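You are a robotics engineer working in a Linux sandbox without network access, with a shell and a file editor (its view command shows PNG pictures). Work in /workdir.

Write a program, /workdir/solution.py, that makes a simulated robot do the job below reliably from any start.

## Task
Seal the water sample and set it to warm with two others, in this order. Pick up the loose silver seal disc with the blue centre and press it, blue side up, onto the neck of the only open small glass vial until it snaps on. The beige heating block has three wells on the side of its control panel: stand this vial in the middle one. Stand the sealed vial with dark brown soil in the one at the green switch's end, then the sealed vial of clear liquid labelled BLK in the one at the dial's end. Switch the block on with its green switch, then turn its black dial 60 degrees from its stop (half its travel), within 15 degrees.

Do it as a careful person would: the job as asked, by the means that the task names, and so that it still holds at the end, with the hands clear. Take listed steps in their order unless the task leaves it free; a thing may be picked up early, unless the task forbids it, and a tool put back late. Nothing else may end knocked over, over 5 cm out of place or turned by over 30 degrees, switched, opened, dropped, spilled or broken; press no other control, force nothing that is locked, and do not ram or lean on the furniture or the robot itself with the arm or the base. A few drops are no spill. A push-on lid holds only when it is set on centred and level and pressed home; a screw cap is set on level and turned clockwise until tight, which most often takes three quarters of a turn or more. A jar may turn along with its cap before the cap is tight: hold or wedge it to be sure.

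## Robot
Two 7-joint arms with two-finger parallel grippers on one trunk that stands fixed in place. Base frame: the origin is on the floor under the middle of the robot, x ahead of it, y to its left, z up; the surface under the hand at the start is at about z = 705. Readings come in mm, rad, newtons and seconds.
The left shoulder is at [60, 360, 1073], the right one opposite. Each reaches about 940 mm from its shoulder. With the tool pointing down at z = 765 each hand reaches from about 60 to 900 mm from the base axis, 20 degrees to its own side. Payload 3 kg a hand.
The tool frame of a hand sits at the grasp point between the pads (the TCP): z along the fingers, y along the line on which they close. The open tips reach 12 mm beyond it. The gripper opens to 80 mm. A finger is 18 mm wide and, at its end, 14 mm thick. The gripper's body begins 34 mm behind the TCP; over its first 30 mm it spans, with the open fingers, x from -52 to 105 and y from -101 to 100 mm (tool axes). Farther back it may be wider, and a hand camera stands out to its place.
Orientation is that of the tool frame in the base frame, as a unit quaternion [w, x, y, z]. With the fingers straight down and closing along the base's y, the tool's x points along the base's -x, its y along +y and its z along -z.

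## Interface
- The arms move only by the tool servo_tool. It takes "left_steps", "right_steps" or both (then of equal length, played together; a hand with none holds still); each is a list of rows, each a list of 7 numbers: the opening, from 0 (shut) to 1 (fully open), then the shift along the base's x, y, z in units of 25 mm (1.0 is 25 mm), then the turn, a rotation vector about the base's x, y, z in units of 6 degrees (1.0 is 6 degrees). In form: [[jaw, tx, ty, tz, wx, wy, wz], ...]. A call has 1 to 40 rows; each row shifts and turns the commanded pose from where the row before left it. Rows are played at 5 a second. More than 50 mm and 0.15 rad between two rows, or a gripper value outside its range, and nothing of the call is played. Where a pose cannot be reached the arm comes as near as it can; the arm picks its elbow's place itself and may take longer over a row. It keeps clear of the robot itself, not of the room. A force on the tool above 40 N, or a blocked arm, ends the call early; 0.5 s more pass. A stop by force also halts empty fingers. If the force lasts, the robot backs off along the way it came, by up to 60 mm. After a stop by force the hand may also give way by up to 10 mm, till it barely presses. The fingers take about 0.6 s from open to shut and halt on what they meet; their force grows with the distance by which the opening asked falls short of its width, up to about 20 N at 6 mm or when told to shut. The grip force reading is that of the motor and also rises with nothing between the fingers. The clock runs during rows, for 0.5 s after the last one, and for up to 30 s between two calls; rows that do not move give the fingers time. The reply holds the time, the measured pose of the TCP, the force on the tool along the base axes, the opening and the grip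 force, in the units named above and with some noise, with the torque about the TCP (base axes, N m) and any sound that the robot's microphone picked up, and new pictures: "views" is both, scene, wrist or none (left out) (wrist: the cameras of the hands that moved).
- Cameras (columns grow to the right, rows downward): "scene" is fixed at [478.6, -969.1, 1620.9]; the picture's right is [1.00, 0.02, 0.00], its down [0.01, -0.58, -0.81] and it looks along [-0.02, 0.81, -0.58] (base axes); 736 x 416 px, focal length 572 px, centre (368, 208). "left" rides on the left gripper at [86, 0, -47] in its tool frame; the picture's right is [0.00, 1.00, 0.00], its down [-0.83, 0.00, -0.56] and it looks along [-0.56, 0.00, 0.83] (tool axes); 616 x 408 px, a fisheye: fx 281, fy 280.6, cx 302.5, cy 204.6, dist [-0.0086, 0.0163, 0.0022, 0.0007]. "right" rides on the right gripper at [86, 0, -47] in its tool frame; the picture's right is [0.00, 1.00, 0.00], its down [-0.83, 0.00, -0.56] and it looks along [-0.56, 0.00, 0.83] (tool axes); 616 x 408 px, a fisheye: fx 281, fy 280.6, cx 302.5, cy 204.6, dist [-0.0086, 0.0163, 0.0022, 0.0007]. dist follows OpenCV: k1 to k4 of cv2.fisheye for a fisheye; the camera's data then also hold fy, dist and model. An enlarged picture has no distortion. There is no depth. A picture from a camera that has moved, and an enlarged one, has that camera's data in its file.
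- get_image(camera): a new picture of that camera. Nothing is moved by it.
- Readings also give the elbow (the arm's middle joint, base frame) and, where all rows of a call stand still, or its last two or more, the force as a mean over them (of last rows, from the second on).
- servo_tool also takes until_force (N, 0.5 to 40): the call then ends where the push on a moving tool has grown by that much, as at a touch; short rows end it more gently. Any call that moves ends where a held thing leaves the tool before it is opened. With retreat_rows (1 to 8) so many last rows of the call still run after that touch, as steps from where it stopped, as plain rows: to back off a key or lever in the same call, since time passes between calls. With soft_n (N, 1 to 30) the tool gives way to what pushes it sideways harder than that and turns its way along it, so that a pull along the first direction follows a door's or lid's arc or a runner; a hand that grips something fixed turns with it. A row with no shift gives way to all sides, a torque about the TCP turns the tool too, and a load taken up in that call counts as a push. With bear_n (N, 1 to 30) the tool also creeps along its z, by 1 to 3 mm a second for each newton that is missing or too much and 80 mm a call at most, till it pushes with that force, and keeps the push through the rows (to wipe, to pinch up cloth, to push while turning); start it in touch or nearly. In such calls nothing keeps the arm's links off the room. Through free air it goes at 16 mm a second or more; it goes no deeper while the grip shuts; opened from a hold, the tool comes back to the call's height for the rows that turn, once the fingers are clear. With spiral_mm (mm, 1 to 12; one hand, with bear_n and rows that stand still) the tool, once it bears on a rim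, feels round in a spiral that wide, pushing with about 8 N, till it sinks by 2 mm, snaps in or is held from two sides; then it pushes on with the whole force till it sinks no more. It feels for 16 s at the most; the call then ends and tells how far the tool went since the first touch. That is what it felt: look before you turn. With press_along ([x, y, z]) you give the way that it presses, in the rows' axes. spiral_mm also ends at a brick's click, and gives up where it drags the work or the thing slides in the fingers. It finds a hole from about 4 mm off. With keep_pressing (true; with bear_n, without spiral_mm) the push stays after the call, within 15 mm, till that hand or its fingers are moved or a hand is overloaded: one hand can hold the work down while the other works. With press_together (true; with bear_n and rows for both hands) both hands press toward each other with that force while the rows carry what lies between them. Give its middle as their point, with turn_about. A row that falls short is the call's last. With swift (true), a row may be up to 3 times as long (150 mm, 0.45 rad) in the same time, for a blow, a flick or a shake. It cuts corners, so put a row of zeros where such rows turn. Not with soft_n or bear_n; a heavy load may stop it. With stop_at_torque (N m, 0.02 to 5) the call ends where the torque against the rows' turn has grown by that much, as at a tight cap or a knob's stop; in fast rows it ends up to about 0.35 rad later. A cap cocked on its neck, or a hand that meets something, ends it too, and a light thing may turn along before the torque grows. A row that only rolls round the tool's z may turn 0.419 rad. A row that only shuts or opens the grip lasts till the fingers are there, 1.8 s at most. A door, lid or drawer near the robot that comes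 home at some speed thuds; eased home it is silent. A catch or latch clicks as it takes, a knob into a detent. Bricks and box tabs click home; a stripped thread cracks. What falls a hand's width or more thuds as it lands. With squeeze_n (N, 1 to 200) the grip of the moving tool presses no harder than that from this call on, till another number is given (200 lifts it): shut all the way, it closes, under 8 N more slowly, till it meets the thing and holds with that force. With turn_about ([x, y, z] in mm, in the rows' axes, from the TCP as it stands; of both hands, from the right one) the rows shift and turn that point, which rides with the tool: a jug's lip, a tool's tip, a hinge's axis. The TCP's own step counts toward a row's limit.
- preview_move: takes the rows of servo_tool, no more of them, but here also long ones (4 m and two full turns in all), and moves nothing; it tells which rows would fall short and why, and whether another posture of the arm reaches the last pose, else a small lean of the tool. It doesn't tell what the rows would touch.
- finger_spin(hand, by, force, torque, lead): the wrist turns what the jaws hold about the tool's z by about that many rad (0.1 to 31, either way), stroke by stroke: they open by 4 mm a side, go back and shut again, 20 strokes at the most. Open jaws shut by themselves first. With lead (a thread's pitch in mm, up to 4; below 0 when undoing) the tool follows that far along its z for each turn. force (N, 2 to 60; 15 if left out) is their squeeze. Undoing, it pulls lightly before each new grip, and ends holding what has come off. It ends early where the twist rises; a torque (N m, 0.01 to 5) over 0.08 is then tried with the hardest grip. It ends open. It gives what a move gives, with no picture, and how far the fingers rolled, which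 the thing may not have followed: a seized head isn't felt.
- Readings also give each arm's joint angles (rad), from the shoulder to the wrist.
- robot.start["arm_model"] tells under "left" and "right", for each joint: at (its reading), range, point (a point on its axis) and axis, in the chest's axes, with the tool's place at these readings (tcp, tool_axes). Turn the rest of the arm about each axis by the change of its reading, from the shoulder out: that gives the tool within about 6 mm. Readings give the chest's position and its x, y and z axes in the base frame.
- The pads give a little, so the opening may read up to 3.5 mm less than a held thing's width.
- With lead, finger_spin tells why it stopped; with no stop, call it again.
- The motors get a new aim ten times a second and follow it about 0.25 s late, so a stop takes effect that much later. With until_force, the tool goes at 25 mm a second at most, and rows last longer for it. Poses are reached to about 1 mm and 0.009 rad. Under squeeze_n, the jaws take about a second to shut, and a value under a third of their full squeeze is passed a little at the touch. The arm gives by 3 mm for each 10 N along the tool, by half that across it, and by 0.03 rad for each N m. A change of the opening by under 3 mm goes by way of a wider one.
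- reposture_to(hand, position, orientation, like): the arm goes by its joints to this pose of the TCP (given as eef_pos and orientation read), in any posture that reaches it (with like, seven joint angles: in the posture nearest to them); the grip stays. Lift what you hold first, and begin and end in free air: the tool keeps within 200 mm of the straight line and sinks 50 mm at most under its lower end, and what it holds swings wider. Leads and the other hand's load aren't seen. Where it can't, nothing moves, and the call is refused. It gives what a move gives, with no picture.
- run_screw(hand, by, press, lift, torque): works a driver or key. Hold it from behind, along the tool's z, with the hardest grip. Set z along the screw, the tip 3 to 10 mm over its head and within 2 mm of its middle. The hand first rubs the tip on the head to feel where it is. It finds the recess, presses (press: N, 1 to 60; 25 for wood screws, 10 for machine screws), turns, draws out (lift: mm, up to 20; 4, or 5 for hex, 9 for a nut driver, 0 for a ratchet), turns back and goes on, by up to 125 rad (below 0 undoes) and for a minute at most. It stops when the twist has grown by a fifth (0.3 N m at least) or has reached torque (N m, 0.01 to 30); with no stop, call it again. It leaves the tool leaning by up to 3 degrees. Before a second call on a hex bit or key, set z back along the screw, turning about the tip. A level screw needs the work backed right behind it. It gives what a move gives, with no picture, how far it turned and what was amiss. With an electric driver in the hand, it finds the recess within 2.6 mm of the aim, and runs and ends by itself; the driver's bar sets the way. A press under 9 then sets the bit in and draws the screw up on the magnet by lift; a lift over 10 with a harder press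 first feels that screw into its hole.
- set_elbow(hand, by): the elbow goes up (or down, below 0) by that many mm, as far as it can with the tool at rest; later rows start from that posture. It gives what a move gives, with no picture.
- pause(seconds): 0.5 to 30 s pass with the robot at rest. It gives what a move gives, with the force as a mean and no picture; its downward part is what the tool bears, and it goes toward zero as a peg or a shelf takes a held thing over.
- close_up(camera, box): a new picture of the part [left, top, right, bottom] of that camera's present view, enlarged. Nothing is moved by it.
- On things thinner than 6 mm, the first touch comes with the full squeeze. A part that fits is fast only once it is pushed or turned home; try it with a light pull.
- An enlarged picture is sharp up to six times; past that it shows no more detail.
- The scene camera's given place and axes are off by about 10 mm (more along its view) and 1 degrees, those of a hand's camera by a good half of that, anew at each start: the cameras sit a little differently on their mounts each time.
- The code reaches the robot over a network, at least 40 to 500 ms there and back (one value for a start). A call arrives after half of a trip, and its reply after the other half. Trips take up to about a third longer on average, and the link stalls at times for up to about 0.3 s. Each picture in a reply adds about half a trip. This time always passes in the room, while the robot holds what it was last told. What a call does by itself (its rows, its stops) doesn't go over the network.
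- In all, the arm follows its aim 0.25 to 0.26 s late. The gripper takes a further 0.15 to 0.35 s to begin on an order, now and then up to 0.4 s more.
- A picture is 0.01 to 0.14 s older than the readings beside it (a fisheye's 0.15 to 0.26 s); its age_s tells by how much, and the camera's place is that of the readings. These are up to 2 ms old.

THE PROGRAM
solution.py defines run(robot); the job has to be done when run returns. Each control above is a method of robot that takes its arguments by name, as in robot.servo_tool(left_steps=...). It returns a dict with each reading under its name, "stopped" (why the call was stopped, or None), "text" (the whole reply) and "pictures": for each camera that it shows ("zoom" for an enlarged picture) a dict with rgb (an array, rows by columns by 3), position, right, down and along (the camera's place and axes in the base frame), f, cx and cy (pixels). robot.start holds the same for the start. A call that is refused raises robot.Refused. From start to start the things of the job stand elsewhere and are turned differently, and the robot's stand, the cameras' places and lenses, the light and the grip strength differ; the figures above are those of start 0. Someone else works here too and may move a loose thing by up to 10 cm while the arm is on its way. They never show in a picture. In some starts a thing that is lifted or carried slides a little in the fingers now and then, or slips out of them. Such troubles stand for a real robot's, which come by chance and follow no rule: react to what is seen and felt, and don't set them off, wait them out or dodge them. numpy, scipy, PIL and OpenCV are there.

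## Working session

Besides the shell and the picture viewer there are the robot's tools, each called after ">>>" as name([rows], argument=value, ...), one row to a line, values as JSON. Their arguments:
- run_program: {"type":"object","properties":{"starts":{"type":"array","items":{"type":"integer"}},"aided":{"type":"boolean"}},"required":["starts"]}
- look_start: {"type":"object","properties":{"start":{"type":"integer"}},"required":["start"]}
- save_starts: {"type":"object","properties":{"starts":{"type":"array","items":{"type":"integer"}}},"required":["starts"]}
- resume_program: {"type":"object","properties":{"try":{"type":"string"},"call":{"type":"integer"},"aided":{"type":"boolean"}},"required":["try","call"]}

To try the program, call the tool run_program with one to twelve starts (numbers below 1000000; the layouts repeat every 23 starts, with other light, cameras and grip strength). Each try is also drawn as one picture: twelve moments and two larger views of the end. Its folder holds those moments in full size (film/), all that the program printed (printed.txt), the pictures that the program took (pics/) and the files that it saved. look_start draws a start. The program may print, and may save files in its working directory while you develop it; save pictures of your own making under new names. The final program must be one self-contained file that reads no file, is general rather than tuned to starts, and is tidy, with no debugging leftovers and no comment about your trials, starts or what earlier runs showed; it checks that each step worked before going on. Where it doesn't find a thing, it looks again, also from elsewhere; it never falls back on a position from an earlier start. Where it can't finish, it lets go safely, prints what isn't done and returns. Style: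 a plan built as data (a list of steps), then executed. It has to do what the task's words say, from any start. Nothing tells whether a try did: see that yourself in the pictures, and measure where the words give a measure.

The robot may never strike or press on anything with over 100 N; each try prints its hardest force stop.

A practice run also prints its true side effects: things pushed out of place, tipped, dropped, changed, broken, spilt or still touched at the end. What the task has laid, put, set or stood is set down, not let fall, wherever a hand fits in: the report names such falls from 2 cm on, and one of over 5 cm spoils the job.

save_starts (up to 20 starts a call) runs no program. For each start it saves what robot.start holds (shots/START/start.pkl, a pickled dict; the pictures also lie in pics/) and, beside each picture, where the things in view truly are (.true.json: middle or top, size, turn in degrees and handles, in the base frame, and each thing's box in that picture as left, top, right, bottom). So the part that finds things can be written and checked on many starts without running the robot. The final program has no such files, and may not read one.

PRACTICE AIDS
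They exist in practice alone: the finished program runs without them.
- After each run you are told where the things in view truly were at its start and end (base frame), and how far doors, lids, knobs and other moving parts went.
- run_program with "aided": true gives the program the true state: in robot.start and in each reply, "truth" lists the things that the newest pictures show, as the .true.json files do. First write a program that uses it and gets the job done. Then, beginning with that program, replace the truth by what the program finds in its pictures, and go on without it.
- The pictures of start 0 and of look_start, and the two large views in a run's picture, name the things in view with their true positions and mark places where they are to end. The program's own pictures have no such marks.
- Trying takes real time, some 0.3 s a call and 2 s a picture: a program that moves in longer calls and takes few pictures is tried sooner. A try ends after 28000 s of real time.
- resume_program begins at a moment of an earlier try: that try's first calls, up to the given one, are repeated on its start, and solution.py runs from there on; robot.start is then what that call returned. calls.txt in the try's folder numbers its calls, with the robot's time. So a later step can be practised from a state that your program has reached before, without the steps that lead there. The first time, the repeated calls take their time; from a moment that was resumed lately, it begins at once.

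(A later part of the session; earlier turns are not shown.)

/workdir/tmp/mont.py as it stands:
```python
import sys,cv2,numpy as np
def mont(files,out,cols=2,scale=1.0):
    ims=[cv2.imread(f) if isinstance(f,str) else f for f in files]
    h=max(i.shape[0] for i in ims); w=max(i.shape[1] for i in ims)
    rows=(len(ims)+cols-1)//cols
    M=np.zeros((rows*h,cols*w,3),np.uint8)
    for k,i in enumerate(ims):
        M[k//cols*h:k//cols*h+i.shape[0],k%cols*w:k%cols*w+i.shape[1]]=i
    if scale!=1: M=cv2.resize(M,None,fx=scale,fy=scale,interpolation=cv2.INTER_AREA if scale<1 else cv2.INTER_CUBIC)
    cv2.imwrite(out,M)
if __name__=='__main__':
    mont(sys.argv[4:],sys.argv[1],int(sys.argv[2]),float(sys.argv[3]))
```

```bash
cd /workdir; cat src/b_arm.py; cat src/z_debug.py
```

```text
FULL_OPENING = 80.0


class Setback(Exception):
    """A step did not go as it should. It is tried again, or the plan is taken up again at the step `redo`."""

    def __init__(self, message, redo=None):
        super().__init__(message)
        self.redo = redo


def attitude(yaw, tilt):
    """Tool axes with the fingers leaning `tilt` degrees from straight down toward `yaw`, the camera on that side."""
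    return Rotation.from_euler("ZY", [yaw, -tilt], degrees=True).as_matrix() @ np.diag([1.0, -1.0, -1.0])


def rotvec(matrix):
    return Rotation.from_matrix(matrix).as_rotvec()


def route(start, stops, pace=32.0):
    """Poses (place, axes) from `start` through `stops`, all given as (x, y, z, yaw, tilt), eased at each stop."""
    poses = []
    for a, b in zip([start, *stops], stops):
        a, b = np.asarray(a, float), np.asarray(b, float)
        count = int(1.25 * max(np.linalg.norm((b - a)[:3]) / pace, np.linalg.norm((b - a)[3:]) / 6.0)) + 1
        part = np.arange(1, count + 1) / count
        for p in a + np.outer(0.5 * part + 0.5 * part ** 2 * (3 - 2 * part), b - a):
            poses.append((p[:3], attitude(*p[3:])))
    return poses


class Linkage:
    """The arm's kinematics, to foresee its posture along a route."""

    def __init__(self, start, hand):
        model = start["arm_model"][hand]
        chest, origin = np.array(start["chest axes"], float), np.array(start["chest position"], float)
        self.at, self.range = np.array(model["at"]), np.array(model["range"])
        self.points, self.axes = np.array(model["point"]) @ chest + origin, unit(model["axis"]) @ chest
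        self.tcp, self.tool = np.array(model["tcp"]) @ chest + origin, (np.array(model["tool_axes"]) @ chest).T

    def forward(self, joints):
        turn, shift, points, axes = np.eye(3), np.zeros(3), [], []
        for point, axis, step in zip(self.points, self.axes, turned(self.axes * (joints - self.at)[:, None])):
            points.append(turn @ point + shift)
            axes.append(turn @ axis)
            turn, shift = turn @ step, shift + turn @ (point - step @ point)
        return turn @ self.tcp + shift, turn @ self.tool, np.array(points), np.array(axes)

    def step_toward(self, joints, place, tool):
        """Joints nearer to a pose, and the way in which they can move without moving the tool."""
        tcp, now, points, axes = self.forward(joints)
        jacobian = np.r_[np.cross(axes, tcp - points).T / 300, axes.T]
        left, gains, right = np.linalg.svd(jacobian)
        error = np.r_[(place - tcp) / 300, rotvec(tool @ now.T)]
        return joints + (error @ left * gains / (gains ** 2 + 1e-4)) @ right[:6], right[6]

    def strain(self, joints, poses):
        """How near the arm comes along the poses to a limit, a jerk or the room at its left: under 1 is at ease."""
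        worst = 0.0
        for place, tool in poses:
            before = joints
            for _ in range(2):
                joints = self.step_toward(joints, place, tool)[0]
            tcp, _, points, axes = self.forward(joints)
            shoulder, elbow, wrist = points[[0, 3, 5]]
            side = max(elbow[1] + 60 * abs(axes[3, 1]), wrist[1] + 60 * abs(axes[5, 1]))
            room = np.minimum(joints - self.range[:, 0], self.range[:, 1] - joints).min()
            worst = max(worst, 1 + (side - abs(shoulder[1]) + 10) / 60, 1 + (shoulder[2] - elbow[2]) / 150,
                        1 + (0.15 - room) / 0.15, 1 + (abs(joints[4]) - 1.8) / 0.4,
                        np.abs(joints - before).max() / 0.5, np.linalg.norm(place - tcp) / 5)
        return worst

    def swivel(self, joints, sense):
        """Postures, ever farther from this one, with the elbow swung one way and the tool where it is."""
        place, tool = self.forward(joints)[:2]
        postures, heading = [], None
        for count in range(1, 21):
            joints, free = self.step_toward(joints, place, tool)
            heading = sense * free if heading is None else free * np.sign(free @ heading)
            joints = self.step_toward(joints + 0.12 * heading, place, tool)[0]
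            if np.minimum(joints - self.range[:, 0], self.range[:, 1] - joints).min() < 0.05:
                break
            if count % 2 == 0:
                postures.append(joints)
        return postures

    def best_swivel(self, joints, poses):
        """The least strain along the poses, and the postures through which to swing the elbow first to get it."""
        best = (self.strain(joints, poses), [])
        if best[0] > 1:
            ways = [self.swivel(joints, sense) for sense in (1, -1)]
            choices = [(self.strain(way[i], poses), way[:i + 1]) for way in ways for i in range(len(way))]
            best = min([best, *choices], key=lambda choice: max(choice[0], 0.4) + 0.03 * len(choice[1]))
        return best


class Arm:
    """One arm, moved by poses in the base frame."""

    def __init__(self, robot, hand):
        self.robot, self.hand, self.reply = robot, hand, robot.start
        self.opening = min(self.width, FULL_OPENING)
        self.linkage = Linkage(robot.start, hand)
        self.sounds = []

    @property
    def position(self):
        return np.array(self.reply[self.hand + "_eef_pos"], float)

    @property
    def axes(self):
        return Rotation.from_quat(np.roll(self.reply[self.hand + "_orientation"], -1)).as_matrix()

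    @property
    def pose(self):
        """(x, y, z, yaw, tilt)"""
        axes = self.axes
        yaw = (np.degrees(np.arctan2(axes[0, 1], -axes[1, 1])) + 90) % 360 - 90
        return np.r_[self.position, yaw, np.degrees(np.arctan2(axes[2, 0], -axes[2, 2]))]

    @property
    def width(self):
        return float(self.reply[self.hand + "_gripper_width"])

    @property
    def force(self):
        return np.array(self.reply[self.hand + "_ft_force"], float)

    @property
    def joints(self):
        return np.array(self.reply[self.hand + "_joint angles"], float)

    def take_in(self, reply):
        self.reply = reply
        self.sounds += re.findall(r"\w+", " ".join(re.findall(r"^heard:(.*)", reply["text"], re.M)))

    def play(self, steps, rest=0, **options):
        """Play steps of (shift, turn) and then `rest` still rows. Gives why it stopped early, or None."""
        rows = []
        for shift, turn in list(steps) + [(np.zeros(3), np.zeros(3))] * rest:
            parts = int(max(np.linalg.norm(shift) / 48, np.linalg.norm(turn) / 0.14)) + 1
            row = np.r_[self.opening / FULL_OPENING, shift / parts / 25, np.degrees(turn) / parts / 6]
            rows += [row.tolist()] * parts
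        for first in range(0, len(rows), 40):
            self.take_in(self.robot.servo_tool(**{self.hand + "_steps": rows[first:first + 40]}, **options))
            if self.reply["stopped"]:
                return self.reply["stopped"]
        return None

    def travel(self, *stops, pace=32.0):
        """Go through free air by way of the stops (x, y, z, yaw, tilt)."""
        poses = [(self.position, self.axes)] + route(self.pose, stops, pace)
        steps = [(b[0] - a[0], rotvec(b[1] @ a[1].T)) for a, b in zip(poses, poses[1:])]
        stopped = self.play(steps, rest=1)
        if stopped or np.linalg.norm(self.position - poses[-1][0]) > 15:
            raise Setback(f"a move fell short ({stopped})")

    def shift(self, shift=(0, 0, 0), turn=(0, 0, 0), pace=12.0, **options):
        shift, turn = np.asarray(shift, float), np.asarray(turn, float)
        count = int(max(np.linalg.norm(shift) / pace, np.linalg.norm(turn) / 0.07)) + 1
        return self.play([(shift / count, turn / count)] * count, **options)

    def feel(self, shift, force=3.0, pace=4.0, **options):
        """Move until something is touched. Tells whether it was."""
        stopped = self.shift(shift, pace=pace, until_force=force, **options)
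        if stopped and "force" not in stopped:
            raise Setback(f"a move was stopped ({stopped})")
        return bool(stopped)

    def settle(self, goal, point=(0, 0, 0), tolerance=0.4):
        """Bring a point of the tool to `goal` by small corrections."""
        for _ in range(7):
            error = goal - self.position - self.axes @ point
            if np.hypot(*error[:2]) < tolerance and abs(error[2]) < 1.2:
                break
            stopped = self.shift(error * (1.0 if np.linalg.norm(error) > 2.5 else 0.6))
            if stopped:
                raise Setback(f"a small move was stopped ({stopped})")

    def grip(self, opening, **options):
        self.opening = float(opening)
        self.play([], rest=4, **options)

    def foresee(self, *stops):
        return self.linkage.best_swivel(self.joints, route(self.pose, stops, 60.0))

    def reposture(self, place, axes, joints):
        orientation = np.roll(Rotation.from_matrix(axes).as_quat(), 1)
        self.take_in(self.robot.reposture_to(hand=self.hand, position=[float(v) for v in place],
                                             orientation=orientation.tolist(), like=[float(v) for v in joints]))

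    def prepare(self, *stops):
        """Swing the elbow, if need be, to where the arm can pass through the stops at ease."""
        place, axes = self.position, self.axes
        for joints in self.foresee(*stops)[1][::-2][::-1]:
            self.reposture(place, axes, joints)


class Eye:
    """The camera of an arm."""

    def __init__(self, arm):
        self.arm, self.mount = arm, np.zeros(6)
        self.first = arm.robot.start["pictures"][arm.hand]
        self.place = (self.first["position"] - arm.position) @ arm.axes
        self.axes = {name: np.asarray(self.first[name]) @ arm.axes for name in ("right", "down", "along")}
        self.white = View(self.first, self.mount).white

    def look(self):
        pictures = self.arm.robot.get_image(camera=self.arm.hand)["pictures"]
        return View(pictures[self.arm.hand], self.mount)

    def zoom(self, point, radius):
        """An enlarged picture of what lies within `radius` mm of a point."""
        tool = self.arm.axes
        axes = {name: tool @ axis for name, axis in self.axes.items()}
        camera = Camera(dict(self.first, position=self.arm.position + tool @ self.place, **axes), self.mount)
        half = np.clip(radius * camera.focal[0] / np.linalg.norm(point - camera.position), 45, camera.height / 2 - 1)
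        middle = np.clip(camera.project(point), half, np.array([camera.width, camera.height]) - half)
        box = [int(edge) for edge in (*(middle - half), *(middle + half))]
        return View(self.arm.robot.close_up(camera=self.arm.hand, box=box)["pictures"]["zoom"], self.mount, self.white)

    def dot(self, expected, radius=16, normal=UP):
        return dot_pose(self.zoom(expected, radius), expected, radius, normal)


# ---- debug tail
import pickle as _pk, sys as _sys, traceback as _tb
np.set_printoptions(precision=1, suppress=True, linewidth=170)
_LOG = []; _TXT = []
def _note(*a): _TXT.append(' '.join(str(x) for x in a))
class _Spy:
    def __init__(s, r): s._r = r; s.start = r.start; s.Refused = r.Refused; s.n = 0
    def __getattr__(s, name):
        f = getattr(s._r, name)
        def g(**k):
            s.n += 1
            fr = _sys._getframe(1); chain = []
            while fr and len(chain) < 5:
                if fr.f_code.co_name not in ('play', 'carry_out', '_run0', 'run', 'h', '<listcomp>') and fr.f_code.co_filename == g.__code__.co_filename: chain.append(fr.f_code.co_name)
                fr = fr.f_back
            r = f(**k)
            pics = r.get('pictures') or {}
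            _LOG.append(dict(n=s.n, call=name, chain=chain, pic=next(iter(pics.values()), None), reply={a: b for a, b in r.items() if a != 'pictures'}))
            if 'left_eef_pos' in r:
                extra = [l for l in r['text'].split('\n') if 'heard' in l]
                _note(s.n, '<'.join(chain[:3]), 't%.0f' % r['clock'], np.array(r['left_eef_pos']), 'F', np.array(r['left_ft_force']), 'w', r['left_gripper_width'], 'el %.0f' % r['left_elbow'][1], (r['stopped'] or '').replace('the force on the tool changed by as much as was asked', 'TOUCH').split('; the commanded')[0].replace('stopped in ', '').replace(' (left hand)', ''), *extra)
            else: _note(s.n, name, '<'.join(chain[:3]))
            return r
        return g
def _wrap(owner, name, show):
    get = (lambda n: owner[n]) if isinstance(owner, dict) else (lambda n: getattr(owner, n))
    f = get(name)
    def h(*a, **k):
        r = f(*a, **k); t = show(r, *a)
        if not (name == 'best_swivel' and t[0] <= 1): _note('    =', name, t)
        return r
    if isinstance(owner, dict): owner[name] = h
    else: setattr(owner, name, h)
_G = globals()
_wrap(_G, 'dot_pose', lambda r, *a: r and (r[0].round(2).tolist(), np.degrees(r[1][:2]).round(1).tolist()))
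_wrap(_G, 'refine_rim', lambda r, *a: r if r is None else r.round(2).tolist())
_wrap(_G, 'refine_wells', lambda r, *a: r and (r[0].round(2).tolist(), round(float(np.degrees(r[1])), 2)))
_wrap(_G, 'calibrate', lambda r, v, m: (round(r, 2), m[:3], np.degrees(m[3:])))
_wrap(_G, 'pointer_angle', lambda r, *a: r and round(float(np.degrees(r)), 1))
_wrap(Job, 'recognise', lambda r, j, sc, *a: (round(j.bench, 1), {k: j.places[k].round().tolist() for k in r}, [(round(float(d[2]) - j.bench, 1), round(sc.hemmed_in(d), 2), round(sc.brownness(d) or 9, 2)) for d in sc.dots]))
_wrap(Job, 'best_approach', lambda r, *a: r[0][3])
_wrap(Linkage, 'best_swivel', lambda r, k, j, p: (round(float(k.strain(j, p)), 2), round(float(r[0]), 2), len(r[1])))
_wrap(Job, 'gauge', lambda r, j: (j.held['dot'].round(2).tolist(), np.degrees(j.held['axis'] - j.held['skew']).round(1).tolist()))
_run0 = run
_print = print
def print(*a): _print(*a); _note('!!!', *a)
def run(robot):
    try: _run0(_Spy(robot))
    except Exception: print(_tb.format_exc()[-900:])
    finally:
        open('trace.txt', 'w').write('\n'.join(_TXT) + '\n'); _pk.dump(_LOG, open('log.pkl', 'wb'))
```

```bash
cd /workdir; cat src/a_vision.py
```

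```text
"""Seal the water vial, stand three vials in the heating block, switch it on and set its dial."""
import re

import cv2
import numpy as np
from scipy.optimize import least_squares, minimize
from scipy.spatial.transform import Rotation

UP = np.array([0.0, 0.0, 1.0])

# Sizes of the things (mm); heights count from the bench.
BENCH_GUESS = 705.0
DOT_RISE, DOT_RADIUS = 1.1, 4.43
VIAL_RADIUS, RIM_RADIUS, RIM_TOP, LIP_HEIGHT = 11.5, 9.42, 75.0, 3.75
SEALED_TOP = RIM_TOP + DOT_RISE
BLOCK_TOP, WELL_DEPTH, WELL_RADIUS, WELL_PITCH = 122.0, 36.0, 13.0, 42.0

# Places on the heating block, from the mouth of the middle front well: x to the rear, y to the switch's end.
WELLS = np.array([[x, y, 0.0] for x in (0, WELL_PITCH) for y in (0, WELL_PITCH, -WELL_PITCH)])
SWITCH, DIAL, DISPLAY = np.array([[-89.0, 72, -79], [-83, -60, -80], [-73, 12, -68]])
PANEL_IN, PANEL_UP = np.array([[0.766, 0, -0.643], [0.643, 0, 0.766]])


def unit(v):
    v = np.asarray(v, float)
    return v / np.linalg.norm(v, axis=-1, keepdims=True)


def apart(a, b):
    return float(np.hypot(a[0] - b[0], a[1] - b[1]))


def turned(rotvec):
    return Rotation.from_rotvec(rotvec).as_matrix()


def level_circle(centre, radius, count=48):
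    angle = np.arange(count) * 2 * np.pi / count
    return np.asarray(centre, float) + radius * np.c_[np.cos(angle), np.sin(angle), 0 * angle]


def blurred(image, width):
    return cv2.GaussianBlur(image, (0, 0), width)


class Camera:
    """The geometry of a picture. `mount` is the hand camera's shared mounting error: shift (3) and turn (3)."""

    def __init__(self, picture, mount):
        self.picture, self.mount = picture, mount
        self.height, self.width = np.shape(picture["rgb"])[:2]
        self.fisheye = picture.get("model") == "fisheye"
        self.focal = np.array([picture["f"], picture.get("fy", picture["f"])], float)
        self.centre = np.array([picture["cx"], picture["cy"]], float)
        self.given_axes = np.array([picture["right"], picture["down"], picture["along"]], float)

    @property
    def position(self):
        return np.asarray(self.picture["position"], float) + self.mount[:3] @ self.given_axes

    @property
    def axes(self):
        return turned(self.mount[3:6]) @ self.given_axes

    def _distortion(self, angle):
        return np.polyval(np.r_[np.asarray(self.picture["dist"])[::-1], 1.0], angle ** 2)

    def project(self, points):
        p = (np.asarray(points, float) - self.position) @ self.axes.T
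        if not self.fisheye:
            return p[..., :2] / np.maximum(p[..., 2:], 1e-3) * self.focal + self.centre
        r = np.maximum(np.hypot(p[..., 0], p[..., 1]), 1e-9)
        angle = np.arctan2(r, p[..., 2])
        return p[..., :2] * (angle * self._distortion(angle) / r)[..., None] * self.focal + self.centre

    def rays(self, pixels):
        xy = (np.asarray(pixels, float) - self.centre) / self.focal
        if not self.fisheye:
            return unit(np.concatenate([xy, np.ones_like(xy[..., :1])], -1)) @ self.axes
        r = np.maximum(np.linalg.norm(xy, axis=-1, keepdims=True), 1e-9)
        angle = r
        for _ in range(8):
            angle = r / self._distortion(angle)
        return np.concatenate([xy / r * np.sin(angle), np.cos(angle)], -1) @ self.axes

    def on_plane(self, pixels, point, normal=UP):
        rays = self.rays(pixels)
        reach = (np.asarray(point, float) - self.position) @ normal / (rays @ normal)
        return self.position + rays * reach[..., None]

    def at_height(self, pixels, z):
        return self.on_plane(pixels, z * UP)

    def shows(self, points, margin=4):
        uv = self.project(points)
        inside = np.all((uv > margin) & (uv < np.array([self.width, self.height]) - margin), -1)
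        if self.fisheye:
            inside &= np.linalg.norm(uv - self.centre, axis=-1) < self.width / 2 - 12 - margin
        return inside

    def shows_past_fingers(self, points):
        return self.shows(points) & (self.project(points)[..., 1] < 0.65 * self.height)


class View(Camera):
    """A picture, its colours scaled so that the bench is white."""

    def __init__(self, picture, mount, white=None):
        super().__init__(picture, mount)
        rgb = np.asarray(picture["rgb"], np.float32)
        if white is None:
            light = rgb.sum(2)
            white = np.median(rgb[light >= np.percentile(light, 55)], axis=0)
        self.white = np.maximum(white, 1.0)
        self.rgb = (rgb / self.white).astype(np.float32)
        self.grey = self.rgb.mean(2)

    def sample(self, image, points):
        """The image's values where the given points of the room appear."""
        uv = self.project(points).astype(np.float32)
        flat = uv.reshape(-1, 2)
        flat = np.pad(flat, ((0, -len(flat) % 512), (0, 0))).reshape(-1, 512, 2)
        values = cv2.remap(image, flat, None, cv2.INTER_LINEAR, borderMode=cv2.BORDER_REPLICATE)
        return values.reshape(-1, *image.shape[2:])[:uv[..., 0].size].reshape(uv.shape[:-1] + image.shape[2:])


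def blue_dots(view, level=0.42):
    """Pixels and areas of the round spots, bluer than `level`, that lie on a pale ring."""
    excess = view.rgb[..., 2] - view.rgb[..., :2].mean(2)
    softness = 0.7 if view.fisheye else 2.0
    blueness = blurred(excess, softness) / (blurred(view.grey, softness) + 0.08)
    count, labels, stats, _ = cv2.connectedComponentsWithStats((blueness > level).astype(np.uint8))
    found = []
    for i in range(1, count):
        x, y, w, h, area = stats[i]
        if area < 6 or area < 0.4 * w * h or min(x, y) < 2 or x + w > view.width - 2 or y + h > view.height - 2:
            continue
        rows, columns = np.nonzero(labels[y:y + h, x:x + w] == i)
        pixels = np.c_[columns + x, rows + y]
        values = excess[pixels[:, 1], pixels[:, 0]]
        peak = np.percentile(values, 80)
        weight = np.clip(values, 0.5 * peak, 0.85 * peak) - 0.45 * peak
        middle = weight @ pixels / weight.sum()
        spread, directions = np.linalg.eigh(np.cov(pixels.T) + np.eye(2) / 12)
        angle = np.arange(16) * np.pi / 8
        ring = middle + (np.c_[np.cos(angle), np.sin(angle)] * (3.2 * np.sqrt(spread) + 0.5)) @ directions.T
        ring = np.clip(np.rint(ring).astype(int), 0, [view.width - 1, view.height - 1])
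        pale = (blueness[ring[:, 1], ring[:, 0]] < 0.85 * level) & (view.grey[ring[:, 1], ring[:, 0]] > 0.5 * level)
        if peak > 0.28 * level and spread[1] < 9 * spread[0] and pale.mean() > 0.7:
            found.append((middle, float(area)))
    return found


def meeting_point(origins, rays):
    across = np.eye(3) - rays[:, :, None] * rays[:, None, :]
    return np.linalg.solve(across.sum(0) + 1e-9 * np.eye(3), np.einsum("nij,nj->i", across, origins))


def match_dots(views, spots, heights, tolerance):
    """Group the spots of several views into dots at the given heights: a list of (place, sightings)."""
    sightings = [(i, pixel, area) for i, found in enumerate(spots) for pixel, area in found]
    if not sightings:
        return []
    owner = np.array([s[0] for s in sightings])
    areas = np.array([s[2] for s in sightings])
    origins = np.array([views[i].position for i in owner])
    rays = np.array([views[i].rays(pixel) for i, pixel, _ in sightings])
    groups = []
    for z in heights:
        reach = (z - origins[:, 2]) / np.minimum(rays[:, 2], -1e-6)
        places = origins + rays * reach[:, None]
        size = areas / (np.pi * (DOT_RADIUS * views[0].focal[0] / reach) ** 2 * np.abs(rays[:, 2]))
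        usable = (rays[:, 2] < -0.35) & (size > 0.4) & (size < 3.0)
        for seed in np.nonzero(usable)[0]:
            gap = np.where(usable, np.linalg.norm(places - places[seed], axis=1), np.inf)
            nearest = (np.argmin(np.where(owner == i, gap, np.inf)) for i in np.unique(owner[gap < tolerance]))
            members = np.array(list(nearest))
            if len(members) > 1:
                groups.append((len(members) - places[members].std(0).sum() / tolerance, members))
    dots, taken = [], np.zeros(len(sightings), bool)
    for _, members in sorted(groups, key=lambda group: -group[0]):
        if not taken[members].any():
            taken[members] = True
            dots.append((meeting_point(origins[members], rays[members]),
                         [(views[owner[k]], sightings[k][1]) for k in members]))
    return dots


def adjust_mount(dots, mount):
    """Bundle adjustment: set `mount` so that all views agree on the dots. Gives the typical error in pixels."""
    def errors(x):
        mount[:] = x[:6]
        places = x[6:].reshape(-1, 3)
        misses = [view.project(place) - pixel for place, (_, seen) in zip(places, dots) for view, pixel in seen]
        return np.r_[np.ravel(misses), x[:3] / 40, x[3:6] / 0.07]

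    x = np.r_[mount, np.ravel([place for place, _ in dots])]
    scale = np.r_[1, 1, 1, 0.003, 0.003, 0.003, np.ones(len(x) - 6)]
    for loss, width in (("soft_l1", 1.5), ("cauchy", 0.5)):
        x = least_squares(errors, x, loss=loss, f_scale=width, x_scale=scale, max_nfev=30).x
    return float(np.median(np.abs(errors(x)[:-6])))


def calibrate(views, mount):
    """Find the camera's mounting error from the blue dots. Gives the typical error in pixels."""
    spots = [blue_dots(view) for view in views]
    heights = BENCH_GUESS + np.r_[DOT_RISE, SEALED_TOP + 2, -15, 15, SEALED_TOP - 15, SEALED_TOP + 15]
    error = np.inf
    for tolerance, least_views in ((22.0, 3), (7.0, 2)):
        dots = [dot for dot in match_dots(views, spots, heights, tolerance) if len(dot[1]) >= least_views]
        if len(dots) < 3:
            return np.inf
        error = adjust_mount(dots, mount)
        heights = np.arange(BENCH_GUESS - 24, BENCH_GUESS + 106, 4.0)
    return error


def dot_pose(view, expected, reach, normal=UP):
    """Centre and normal of a blue dot within `reach` of `expected`, in an enlarged picture. Shade dulls it."""
    distance = np.linalg.norm(expected - view.position)
    full = np.pi * (DOT_RADIUS * view.focal[0] / distance) ** 2
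    spots = [pixel for level in (0.42, 0.28, 0.19, 0.13) for pixel, area in blue_dots(view, level)
             if 0.15 * full < area < 4 * full]
    spots.sort(key=lambda pixel: np.linalg.norm(pixel - view.project(expected)))
    fits = filter(None, (fit_dot(view, pixel, distance, normal) for pixel in spots))
    return next((fit for fit in fits if np.linalg.norm(fit[0] - expected) < reach), None)


def fit_dot(view, pixel, distance, normal):
    """Centre and normal of a dot from its outline. None if that is not the outline of a dot."""
    dark_blue = blurred(view.rgb[..., 2] - 1.4 * view.rgb[..., :2].mean(2), 1.2)
    angle = np.arange(96) * 2 * np.pi / 96
    spokes = np.c_[np.cos(angle), np.sin(angle)]
    radii = np.arange(0, 2.2 * DOT_RADIUS * view.focal[0] / distance + 6, 0.5)
    profile = cv2.remap(dark_blue, (pixel + spokes[:, None] * radii[:, None]).astype(np.float32), None, cv2.INTER_LINEAR)
    inner = np.median(profile[:, :len(radii) // 8])
    first = np.maximum(np.argmax(profile < (inner + np.percentile(profile, 15)) / 2, axis=1), 1)
    spoke = np.arange(len(spokes))
    half = (inner + np.median(profile[spoke, np.minimum(first + 12, len(radii) - 1)])) / 2
    first = np.maximum(np.argmax(profile < half, axis=1), 1)
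    before, after = profile[spoke, first - 1], profile[spoke, first]
    edge = radii[first - 1] + 0.5 * (before - half) / np.maximum(before - after, 1e-6)
    rays = view.rays(pixel + spokes * edge[:, None])
    sideways = np.linalg.svd(np.asarray(normal, float)[None])[2][1:]

    def errors(x):
        n = unit(normal + x[3:] @ sideways)
        sight = x[:3] - view.position
        spans = np.linalg.norm(rays * (sight @ n / (rays @ n))[:, None] - sight, axis=1)
        return np.r_[spans - DOT_RADIUS, 0.1 * x[3:]]

    guess = view.position + view.rays(pixel) * distance
    fit = least_squares(errors, np.r_[guess, 0, 0], loss="soft_l1", f_scale=0.1, x_scale=[1, 1, 1, 0.1, 0.1])
    if np.percentile(np.abs(fit.fun), 85) > 0.15:
        return None
    return fit.x[:3], unit(normal + fit.x[3:] @ sideways)


def level_grid(centre, half_size, step):
    along = np.arange(-half_size, half_size + step / 2, step)
    x, y = np.meshgrid(along, along, indexing="ij")
    return np.asarray(centre, float) + np.stack([x, y, 0 * x], -1)


def trace_circles(view, centres, radius, span, response):
    """Rays through the points near level circles where `response` of the radial profile peaks."""
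    spokes = level_circle(np.zeros(3), 1.0, len(centres))
    offsets = np.arange(-span - 0.8, span + 0.8, 0.05)
    points = centres[:, None] + spokes[:, None] * (radius + offsets)[:, None]
    strength = response(view.sample(np.log(view.grey + 0.03), points))[:, 16:-16]
    best = points[np.arange(len(spokes)), 16 + np.argmax(strength, axis=1)]
    clear = (strength.max(1) > 0.012) & view.shows(best)
    return unit(best - view.position), clear


def across(profiles, width):
    return cv2.GaussianBlur(profiles, (0, 1), width / 0.05)


def dark_line(profiles):
    return across(profiles, 0.6) - across(profiles, 0.12)


def dark_inside(profiles):
    smooth = across(profiles, 0.12)
    return np.roll(smooth, -6, 1) - np.roll(smooth, 6, 1)


def radial_errors(origin, rays, centres, radius):
    points = origin + rays * ((centres[:, 2] - origin[2]) / rays[:, 2])[:, None]
    return np.linalg.norm(points - centres, axis=1) - radius


def lip_drops(view, rim):
    """The outline of a vial's lip is its top edge on the far side and its lower edge on the near side."""
    near = level_circle(np.zeros(3), 1.0, 64) @ (view.position - rim) > 0
    return np.outer(near, -LIP_HEIGHT * UP)


def find_rim(view, guess, reach):
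    """The top of an open vial within `reach` of `guess`, at that height, in a slanted enlarged picture."""
    step = 0.2
    grid = level_grid(guess, reach + RIM_RADIUS + 5, step)
    flat = view.sample(blurred(np.log(view.grey + 0.03), 0.8), grid)
    line = blurred(np.clip(blurred(flat, 0.7 / step) - flat, -0.02, 0.04) * view.shows(grid), 0.25 / step)
    outline = level_circle(guess, RIM_RADIUS, 64) + lip_drops(view, guess)
    outline = np.rint((view.at_height(view.project(outline), guess[2]) - guess)[:, :2] / step).astype(int)
    edge = np.abs(outline).max()
    size = len(grid) - 2 * edge
    score = np.mean([line[edge + i:edge + i + size, edge + j:edge + j + size] for i, j in outline], axis=0)
    i, j = np.unravel_index(np.argmax(score), score.shape)
    return refine_rim([view], grid[edge + i, edge + j], 0.3)


def refine_rim(views, rim, height_doubt, share=0.62):
    """Fit the lip's outline in all the views. None if less than `share` of it is there."""
    height = rim[2]
    for span in (1.6, 0.7):
        traces = []
        for view in views:
            drops = lip_drops(view, rim)
            rays, clear = trace_circles(view, rim + drops, RIM_RADIUS, span, dark_line)
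            traces.append((view.position, rays[clear], drops[clear]))

        def errors(x):
            misses = [radial_errors(origin, rays, x + drops, RIM_RADIUS) for origin, rays, drops in traces]
            return np.r_[np.concatenate(misses), 0.1 * (x[2] - height) / height_doubt]

        fit = least_squares(errors, rim, loss="cauchy", f_scale=0.2)
        rim = fit.x
    return rim if np.sum(np.abs(fit.fun) < 0.25) > share * 64 * len(views) else None


def bare_bench(view):
    """1 where the picture shows smooth bench of its usual colour, else 0."""
    rgb = blurred(view.rgb, 1.2)
    grey = rgb.mean(2) + 0.02
    tint = np.maximum(np.abs(rgb[..., 2] - rgb[..., 0] + 0.02 * grey), np.abs(rgb[..., 1] - rgb[..., ::2].mean(2)))
    busy = blurred(np.abs(np.log(grey) - blurred(np.log(grey), 2.5)), 1.2)
    return ((tint < 0.08 * grey) & (grey > 0.45) & (busy < 0.016)).astype(np.float32)


class Scene:
    """What a set of wide pictures tells about the bench."""

    def __init__(self, views, bench):
        self.views, self.bench = views, bench
        self.bare = [bare_bench(view) for view in views]
        heights = bench + np.arange(-20, 110, 4.0)
        self.dots = [place for place, _ in match_dots(views, [blue_dots(view) for view in views], heights, 6.0)]

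    def blocked(self, points):
        """True where the points are in view, but no view sees the bench through them."""
        shown = [view.shows_past_fingers(points) for view in self.views]
        free = [seen & (view.sample(bare, points) > 0.5) for view, bare, seen in zip(self.views, self.bare, shown)]
        return np.any(shown, axis=0) & ~np.any(free, axis=0)

    def hemmed_in(self, place):
        """The share of the bench close round a place that is covered, as by a rack."""
        return float(self.blocked(level_circle([place[0], place[1], self.bench], 25)).mean())

    def brownness(self, place):
        """How much redder than blue the lower half of a standing vial is: above 0 for soil, below for water."""
        column = np.array([place[0], place[1], self.bench]) + np.outer(np.arange(2.0, 44, 3), UP)
        values = []
        for view in self.views:
            sight = unit(column[0] - view.position)
            if view.shows_past_fingers(column).all() and sight[2] > -0.975:
                patch = column[:, None] + np.outer(np.arange(-6, 7, 3), unit(np.cross(sight, UP)))
                red, _, blue = view.sample(blurred(view.rgb, 0.8), patch).T
                values.append(np.percentile((red - blue) / (red + blue + 0.05), [40, 88]).sum())
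        return float(np.median(values)) if values else None

    def open_vials(self, centre, half_size):
        """Likely places of an open vial of water, best first: a bluish, busy column without a dot."""
        grid = level_grid([centre[0], centre[1], self.bench], half_size, 3.0)
        column = grid[:, :, None] + np.outer([6.0, 16, 26, 36, 48], UP)
        total, count = np.zeros(grid.shape[:2]), np.zeros(grid.shape[:2])
        for view in self.views:
            grey = blurred(view.grey, 1.0) + 0.06
            tint = np.clip(blurred(view.rgb[..., 2] - view.rgb[..., 0], 1.0) / grey, -0.1, 0.12)
            busy = np.minimum(np.abs(np.log(grey) - blurred(np.log(grey), 3.0)), 0.06)
            cue = blurred(tint + 2 * busy, 2.0)
            inside = view.sample(cue, column)
            sight = unit(grid - view.position)
            side = 27 * unit(np.cross(sight, UP) + 1e-9)[:, :, None]
            beside = np.maximum(view.sample(cue, column + side).mean(2), view.sample(cue, column - side).mean(2))
            seen = view.shows_past_fingers(column).all(2) & (sight[..., 2] < -0.55)
            total += seen * ((inside.mean(2) + inside.min(2)) / 2 - beside)
            count += seen
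        score = blurred((total / (count + 1)).astype(np.float32), 0.8)
        peaks = (score == cv2.dilate(score, np.ones((13, 13)))) & (score > 0.03)
        return [place for place in grid[peaks][np.argsort(-score[peaks])]
                if all(apart(place, dot) > 20 for dot in self.dots) and self.hemmed_in(place) < 0.4]


def rotation_z(angle):
    return turned(angle * UP)


def find_wells(view, bench):
    """The middle front well's mouth and the block's heading, from the pattern of six dark wells."""
    step = 1.5
    grid = level_grid([*view.at_height(view.centre, bench + BLOCK_TOP)[:2], bench + BLOCK_TOP], 300, step)
    flat = view.sample(np.log(view.grey + 0.05), grid)
    patch = level_grid(np.zeros(3), 72, step)
    middle = WELLS.mean(0)
    best = (0.0, None, 0.0)
    for heading in np.radians(np.arange(-60, 61, 3)):
        local = patch @ rotation_z(heading) + middle
        gap = np.linalg.norm(local[:, :, None] - WELLS, axis=-1).min(2)
        plate = ((np.abs(local[..., 0] - middle[0]) < 41) & (np.abs(local[..., 1]) < 62)).astype(np.float32)
        pattern = (gap > WELL_RADIUS - 1).astype(np.float32)
        score = cv2.matchTemplate(flat, pattern, cv2.TM_CCOEFF_NORMED, mask=plate)
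        score = np.where(np.isfinite(score) & (score <= 1), score, 0)
        i, j = np.unravel_index(np.argmax(score), score.shape)
        if score[i, j] > best[0]:
            half = len(patch) // 2
            best = (score[i, j], grid[i + half, j + half] - rotation_z(heading) @ middle, heading)
    return best[1:] if best[0] > 0.5 else None


def refine_wells(views, mouth, heading, wells=WELLS, spans=(3.0, 1.5, 0.7), shift_only=False):
    """Fit the wells' edges in enlarged pictures. None if too little of them is there."""
    x = start = np.r_[mouth, heading]
    firmness = np.array([0, 0, 5.0, 1000]) if shift_only else np.array([0, 0, 0.05, 0])
    for span in spans:
        traces = []
        for view in views:
            for well in wells:
                centres = np.tile(x[:3] + rotation_z(x[3]) @ well, (40, 1))
                rays, clear = trace_circles(view, centres, WELL_RADIUS, span, dark_inside)
                traces.append((view.position, rays[clear], well))

        def errors(y):
            misses = [radial_errors(origin, rays, (y[:3] + rotation_z(y[3]) @ well)[None], WELL_RADIUS)
                      for origin, rays, well in traces]
            return np.r_[np.concatenate(misses), firmness * (y - start)]

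        fit = least_squares(errors, x, loss="cauchy", f_scale=span / 4, x_scale=[1, 1, 1, 0.02])
        x = fit.x
    return (x[:3], x[3]) if np.sum(np.abs(fit.fun) < 0.3) > 0.4 * 40 * len(traces) else None


def panel_patch(view, centre, heading, half_size, step=0.25):
    """Colours round a point in the panel's slope, with their offsets to the right and up the panel."""
    right, up = level_grid(np.zeros(3), half_size, step)[..., :2].transpose(2, 0, 1)
    turn = rotation_z(heading)
    points = centre + right[..., None] * (turn @ [0, -1, 0]) + up[..., None] * (turn @ PANEL_UP)
    return view.sample(view.rgb, points), right, up, points


def green_spot(view, centre, heading):
    colours, _, _, points = panel_patch(view, centre, heading, 22, 0.5)
    green = colours[..., 1] > 1.35 * np.maximum(colours[..., 0], colours[..., 2]) + 0.04
    return points[green].mean(0) if 60 < green.sum() * 0.25 < 500 else None


def display_lit(view, centre, heading):
    colours = panel_patch(view, centre, heading, 24, 0.5)[0]
    red = (colours[..., 0] > 0.5) & (colours[..., 0] > 1.8 * colours[..., 1:].max(2))
    return red.sum() * 0.25 > 12


def pointer_angle(view, dial, heading):
    """The angle of the white bar on the black dial, clockwise from straight up (rad)."""
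    face = dial - 21 * rotation_z(heading) @ PANEL_IN
    colours, right, up, _ = panel_patch(view, face, heading, 20)
    white = colours.min(2)
    bars = []
    for level in np.geomspace(0.15, 1.5, 14):
        count, labels, stats, _ = cv2.connectedComponentsWithStats((white > level).astype(np.uint8))
        for i in np.nonzero((stats[:, cv2.CC_STAT_AREA] > 60) & (stats[:, cv2.CC_STAT_AREA] < 500))[0]:
            points = np.c_[right[labels == i], up[labels == i]]
            spread, directions = np.linalg.eigh(np.cov(points.T))
            outward, sideways = points.mean(0) @ directions[:, ::-1]
            near, far = (cv2.dilate((labels == i).astype(np.uint8), np.ones((size, size))) for size in (5, 9))
            contrast = white[labels == i].mean() / np.percentile(white[far > near], 75)
            if spread[1] > 5 * spread[0] and 2 < abs(outward) < 11 and abs(sideways) < 5 and contrast > 2:
                bars.append((contrast, np.arctan2(*(directions[:, 1] * np.sign(outward)))))
    return float(max(bars)[1]) if bars else None
```

```bash
cd /workdir; ls runs | tail -30; ls runs/029_start52; cat runs/029_start52/printed.txt; grep -v "get_image\|close_up\|settle\|prepare\|swivel" runs/029_start52/trace.txt | cut -c1-150 | head -90; cat tmp/show.py; cat src/x1.py
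```

```text
023_start25
024_start25
025_start25
025_start26
025_start29
026_start26
026_start28
026_start31
026_start33
027_start34
027_start35
027_start36
027_start37
027_start38
027_start39
027_start40
027_start41
028_start34
029_start42
029_start43
029_start44
029_start45
029_start46
029_start47
029_start48
029_start49
029_start50
029_start51
029_start52
029_start53
calls.txt
film
film.png
log.pkl
pics
printed.txt
solution.py
trace.txt
set the disc on the open vial: a move fell short (stopped in row 8 (left hand): the held thing left the tool; the commanded pose is now the measured one)
set the disc on the open vial: a move fell short (stopped in row 5 (left hand): the held thing left the tool; the commanded pose is now the measured one)
set the disc on the open vial: the disc is not to be seen in the fingers
pick up the disc: the disc is no longer where it was
pick up the disc: the disc is not to be seen
pick up the disc: the disc is no longer where it was
pick up the disc: the disc is no longer where it was
pick up the disc: the disc is no longer where it was
pick up the disc: the disc is not to be seen
pick up the disc: the disc is no longer where it was
Not done: pick up the disc; set the disc on the open vial; press the disc until it snaps on; pick up the water vial; lift the water vial; stand the water vial in the middle well; check the middle well; pick up the soil vial; lift the soil vial; stand the soil vial in the well at the switch's end; check the well at the switch's end; pick up the BLK vial; lift the BLK vial; stand the BLK vial in the well at the dial's end; check the well at the dial's end; switch the block on; turn the dial by 60 degrees; take the hand clear
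1 travel<make_room t4 [ 502.8  178.9 1112. ] F [0.4 0.3 0.1] w 80.1 el 349 
2 reposture<make_room t8 [ 479.9  130.2 1029.9] F [ 0.2 -0.3 -0.4] w 80.1 el 160 
3 travel<go<views_from t10 [470.5 190.5 989.6] F [ 0.6  0.1 -0.4] w 80.1 el 183 
5 travel<go<views_from t14 [ 488.8 -101.   989.7] F [ 0.   0.  -0.3] w 80.1 el 107 
7 travel<go<views_from t17 [ 441.5 -149.3  900.4] F [-0.9  0.2  0.6] w 80.1 el 90 
11 travel<go<views_from t23 [420.7 -90.1 959.8] F [ 1.2  0.2 -0.6] w 80.1 el 54 
13 travel<go<views_from t26 [440.4 130.5 940.8] F [-1.2 -1.2  0.2] w 80.1 el 113 
15 travel<go<views_from t30 [368.9  39.6 988.9] F [0.7 0.7 0.4] w 80.1 el 181 
    = calibrate (0.08, array([-6.8, -0.3, -5.7]), array([-0.1,  0.4,  0. ]))
    = recognise (705.8, {'disc': [419.0, -221.0, 703.0], 'soil': [480.0, 50.0, 782.0], 'blank': [420.0, 209.0, 782.0], 'water': [476.0, -118.0, 706.0]
17 travel<go<views_from t37 [690.6 100.5 975.2] F [ 0.  -0.4 -1.1] w 80.1 el 96 
19 travel<go<find_block t40 [831.7  59.8 912.1] F [-0.5  0.4 -0.4] w 80.1 el 116 
    = refine_wells ([879.4, 59.71, 826.87], -0.02)
21 travel<find_block t42 [768.6  60.1 915.4] F [-0.2 -0.2  0.2] w 80.1 el 82 
22 travel<go<views_from t49 [ 298.1 -150.2  955.9] F [0.1 0.  0.4] w 80.1 el 210 
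24 travel<go<views_from t51 [ 384.3 -319.3  955.3] F [ 0.4  0.2 -0.7] w 80.1 el 78 
26 travel<go<views_from t54 [ 427.2 -185.7  956.8] F [ 0.2  1.  -0.3] w 80.1 el 146 
    = recognise (705.8, {'disc': [419.0, -220.0, 706.0], 'water': [483.0, -118.0, 706.0]}, [(0.6, 0.0, -0.09)])
    = best_approach 120
28 travel<go<take_disc t59 [ 419.5 -220.   864.9] F [0.4 0.6 0.7] w 38.1 el 96 
    = dot_pose ([420.57, -220.4, 705.19], [0.2, -0.6])
30 travel<take_disc t61 [ 421.4 -219.3  805.9] F [ 0.  -0.1  0.1] w 38.1 el 82 
31 shift<feel<take_disc t65 [ 419.1 -221.5  728.7] F [-0.4 -0.4  0.2] w 38.1 el 65 
    = dot_pose ([420.5, -220.58, 706.48], [0.4, -0.6])
34 shift<feel<take_disc t68 [ 420.5 -220.4  717.4] F [-0.5 -0.7 -0.4] w 38.1 el 60 row 7: TOUCH
    = dot_pose ([420.46, -220.68, 706.45], [0.4, -0.7])
36 grip<shut_on<take_disc t73 [ 420.3 -220.5  717.4] F [0.1 0.8 0.2] w 20.8 el 60 
37 travel<rise<go t75 [ 420.7 -220.5  820.7] F [-1.2  0.4  1.3] w 0.0 el 89 row 8: the held thing left the tool
!!! set the disc on the open vial: a move fell short (stopped in row 8 (left hand): the held thing left the tool; the commanded pose is now the measur
38 travel<rise<go t77 [ 420.8 -219.4  858.5] F [-0.5  0.  -0.3] w 0.0 el 99 
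39 travel<go<views_from t82 [ 299.3 -150.9  956.1] F [-0.5  0.6 -0.2] w 0.0 el 209 
41 travel<go<views_from t84 [ 385.9 -318.9  955.9] F [-0.8 -0.2  1.1] w 0.0 el 78 
43 travel<go<views_from t87 [ 429.3 -185.7  955.7] F [-0.8 -0.2 -0.3] w 0.0 el 148 
    = recognise (705.8, {'disc': [420.0, -218.0, 707.0], 'water': [476.0, -118.0, 706.0]}, [(0.9, 0.0, -0.09)])
    = best_approach 120
45 travel<go<take_disc t92 [ 420.3 -218.   865.4] F [0.  0.  0.1] w 37.9 el 101 
    = dot_pose ([421.07, -219.15, 705.61], [0.5, -0.4])
47 travel<take_disc t94 [ 421.8 -218.9  806.2] F [-0.4  0.   0.4] w 37.9 el 82 
48 shift<feel<take_disc t98 [ 421.9 -219.2  729.8] F [-0.3 -0.1 -0.8] w 37.9 el 66 
    = dot_pose ([421.01, -219.23, 706.39], [0.4, -0.7])
52 shift<feel<take_disc t102 [ 420.6 -219.5  717.5] F [-0.5 -0.1  0.4] w 37.9 el 62 row 6: TOUCH
    = dot_pose ([421.17, -219.64, 706.57], [0.4, -0.6])
54 grip<shut_on<take_disc t105 [ 420.4 -219.6  717.6] F [-0.5 -0.2 -0.1] w 20.3 el 59 
55 travel<rise<go t108 [ 421.  -218.7  861.3] F [ 0.5 -0.3  0.1] w 20.3 el 97 
56 travel<go<views_from t113 [354.  -78.3 954.4] F [-0.8  0.4  0.5] w 20.3 el 247 
58 travel<go<views_from t116 [ 441.8 -247.8  956.4] F [-0.1  0.3  0.5] w 20.3 el 107 
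60 travel<go<views_from t118 [ 484.4 -110.1  955.5] F [ 0.8 -0.2 -0.2] w 20.3 el 171 
    = recognise (705.8, {'soil': [480.0, 49.0, 783.0], 'water': [477.0, -120.0, 706.0]}, [(77.6, 0.04, 0.12)])
62 travel<go<locate_rim t123 [ 529.8 -102.8  839.1] F [-0.5 -0.8  0. ] w 20.3 el 114 
    = refine_rim [479.95, -119.43, 780.55]
64 travel<locate_rim<set_disc_on t125 [ 483.4 -117.7  820.5] F [-1.3  0.8  0.5] w 16.2 el 113 row 5: the held thing left the tool
!!! set the disc on the open vial: a move fell short (stopped in row 5 (left hand): the held thing left the tool; the commanded pose is now the measur
65 travel<rise<go t127 [ 483.9 -117.7  861.2] F [-1.4  0.6  0.2] w 0.0 el 124 
66 travel<go<views_from t132 [355.2 -79.4 954.9] F [ 0.5 -0.7  0.2] w 0.0 el 249 
68 travel<go<views_from t134 [ 442.6 -249.7  956.1] F [0.3 0.4 0.3] w 0.0 el 105 
70 travel<go<views_from t137 [ 484.9 -114.   955.3] F [ 0.4  0.7 -0.9] w 0.0 el 172 
    = recognise (705.8, {'soil': [479.0, 50.0, 782.0], 'water': [475.0, -118.0, 706.0]}, [(75.8, 0.04, 0.14), (-1.0, 0.0, -0.05)])
72 travel<go<locate_rim t141 [ 420.8 -103.8  839.5] F [-0.9  0.1  0.1] w 0.0 el 148 
    = refine_rim [479.34, -119.37, 780.71]
74 travel<locate_rim<set_disc_on t143 [ 479.  -118.9  817.5] F [ 0.3 -0.3  0.6] w 0.0 el 122 
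    = refine_rim [479.8, -120.01, 780.71]
    = refine_rim [479.73, -120.33, 780.21]
!!! set the disc on the open vial: the disc is not to be seen in the fingers
76 travel<rise<go t145 [ 479.2 -119.4  860.8] F [ 0.7  0.1 -0.8] w 0.0 el 137 
77 travel<go<views_from t148 [357.3 -79.2 956.1] F [ 0.4 -0.8  0. ] w 0.0 el 247 
79 travel<go<views_from t151 [ 444.4 -248.7  955.7] F [ 0.4 -0.1 -0.7] w 0.0 el 107 
81 travel<go<views_from t154 [ 487.1 -114.   956.6] F [-0.1 -0.3 -1. ] w 0.0 el 170 
    = recognise (705.8, {'disc': [557.0, -83.0, 706.0], 'soil': [479.0, 50.0, 782.0], 'water': [474.0, -118.0, 706.0]}, [(75.9, 0.06, 0.13), (-0.3, 0.
    = best_approach 50
83 travel<go<take_disc t156 [557.6 -81.5 865.4] F [ 0.3 -0.2  0.4] w 37.8 el 152 
    = dot_pose ([557.77, -83.33, 707.92], [-0.0, 0.7])
85 travel<take_disc t158 [557.9 -84.  805.2] F [ 0.2 -0.2  0. ] w 37.8 el 134 
86 shift<feel<take_disc t162 [558.3 -84.8 730.2] F [-0.1 -0.5 -0.7] w 37.8 el 118 
    = dot_pose None
!!! pick up the disc: the disc is no longer where it was
88 travel<rise<go t165 [557.8 -83.9 861.3] F [ 0.5  0.6 -0.3] w 37.8 el 151 
89 travel<go<views_from t167 [437.4 -43.6 956. ] F [-0.5  0.3  0.2] w 37.8 el 237 
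91 travel<go<views_from t170 [ 522.  -213.   955.8] F [ 0.   0.1 -0.2] w 37.8 el 111 
93 travel<go<views_from t172 [565.9 -78.3 955.8] F [ 0.  -0.1 -0.6] w 37.8 el 163 
    = recognise (705.8, {'soil': [479.0, 51.0, 781.0], 'water': [478.0, -118.0, 706.0]}, [(79.5, 0.58, 0.28), (75.1, 0.08, 0.15), (79.2, 0.81, 0.24), 
96 travel<go<views_from t182 [ 435.3  219.3 1010.8] F [-0.3  0.7 -0.2] w 37.8 el 204 
98 travel<go<views_from t186 [ 455.   -69.2 1008.6] F [0.  0.6 0.1] w 37.8 el 135 
101 travel<go<views_from t191 [ 404.9 -120.   919.8] F [-0.6  0.3  0.3] w 37.8 el 95 
105 travel<go<views_from t197 [385.7 -59.4 979.9] F [0.2 1.2 0.2] w 37.8 el 51 
108 travel<go<views_from t201 [404.8 160.7 960.7] F [-0.5  0.3  0. ] w 37.8 el 85 
111 travel<go<views_from t206 [ 334.    70.  1009.4] F [ 0.7 -1.2  0.6] w 37.8 el 166 
    = recognise (705.8, {'soil': [479.0, 50.0, 782.0], 'blank': [419.0, 209.0, 782.0], 'water': [476.0, -118.0, 706.0]}, [(75.9, 0.0, 0.1), (76.1, 0.0
!!! pick up the disc: the disc is not to be seen
113 travel<go<views_from t216 [505.8 160.  970.8] F [ 0.6  0.5 -0.7] w 37.8 el 49 
115 travel<go<views_from t219 [ 525.1 -129.3  969.5] F [ 0.2  0.1 -0.8] w 37.8 el 59 
import sys,pickle,numpy as np,cv2
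sys.path.insert(0,'/workdir/tmp')
from mont import mont
L={e['n']:e for e in pickle.load(open(sys.argv[1]+'/log.pkl','rb'))}
ims=[]
for n in sys.argv[4:]:
    im=np.ascontiguousarray(np.asarray(L[int(n)]['pic']['rgb'])[...,::-1]);cv2.putText(im,n,(5,25),0,0.9,(0,0,255),2);ims.append(im)
mont(ims,'/workdir/tmp/a.png',int(sys.argv[2]),float(sys.argv[3]))

def run(robot):
    import pickle
    np.set_printoptions(precision=1,suppress=True)
    st=robot.start
    s0=pickle.load(open('/workdir/shots/0/start.pkl','rb'))
    if 'arm_model' not in st: st['arm_model']=s0['arm_model']
    arm=Arm(robot,'left');arm.opening=0
    mouth=np.array([830.6,110,826.6]);sw=mouth+SWITCH;rng=np.random.default_rng(1)
    def press(up,tip,force):
        arm.settle(sw+up*PANEL_UP-8*PANEL_IN+rng.normal(0,.4,3),tip,0.8)
        n=len(arm.sounds);s=arm.shift(15*PANEL_IN,pace=1.0,until_force=force);w=arm.width;arm.shift(-9*PANEL_IN)
        return ('!' if s and 'limit' in s else '')+('c' if 'click' in arm.sounds[n:] else '-')+(f'w{w:.0f}' if abs(w-arm.opening)>1 else '')
    for name,op,tilt,tip,up in (('shut35',0,35,(8,0,12),5),('one35',36,35,(8,-24,12),5),('shut35low',0,35,(8,0,12),3),('shut25',0,25,(9,0,12),5)):
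        arm.travel((*(sw-30*PANEL_IN),0,tilt));arm.grip(op);out=[]
        for i in range(11):
            out.append(press(up,np.array(tip,float),7))
            out.append('('+press(-5.5,np.array(tip,float),7)+')')
        print(name,' '.join(out))
```

```bash
cd /workdir; python3 tmp/show.py runs/029_start52 4 0.55 29 32 35 63 84 87 71 73
```

```text
(no output)
```

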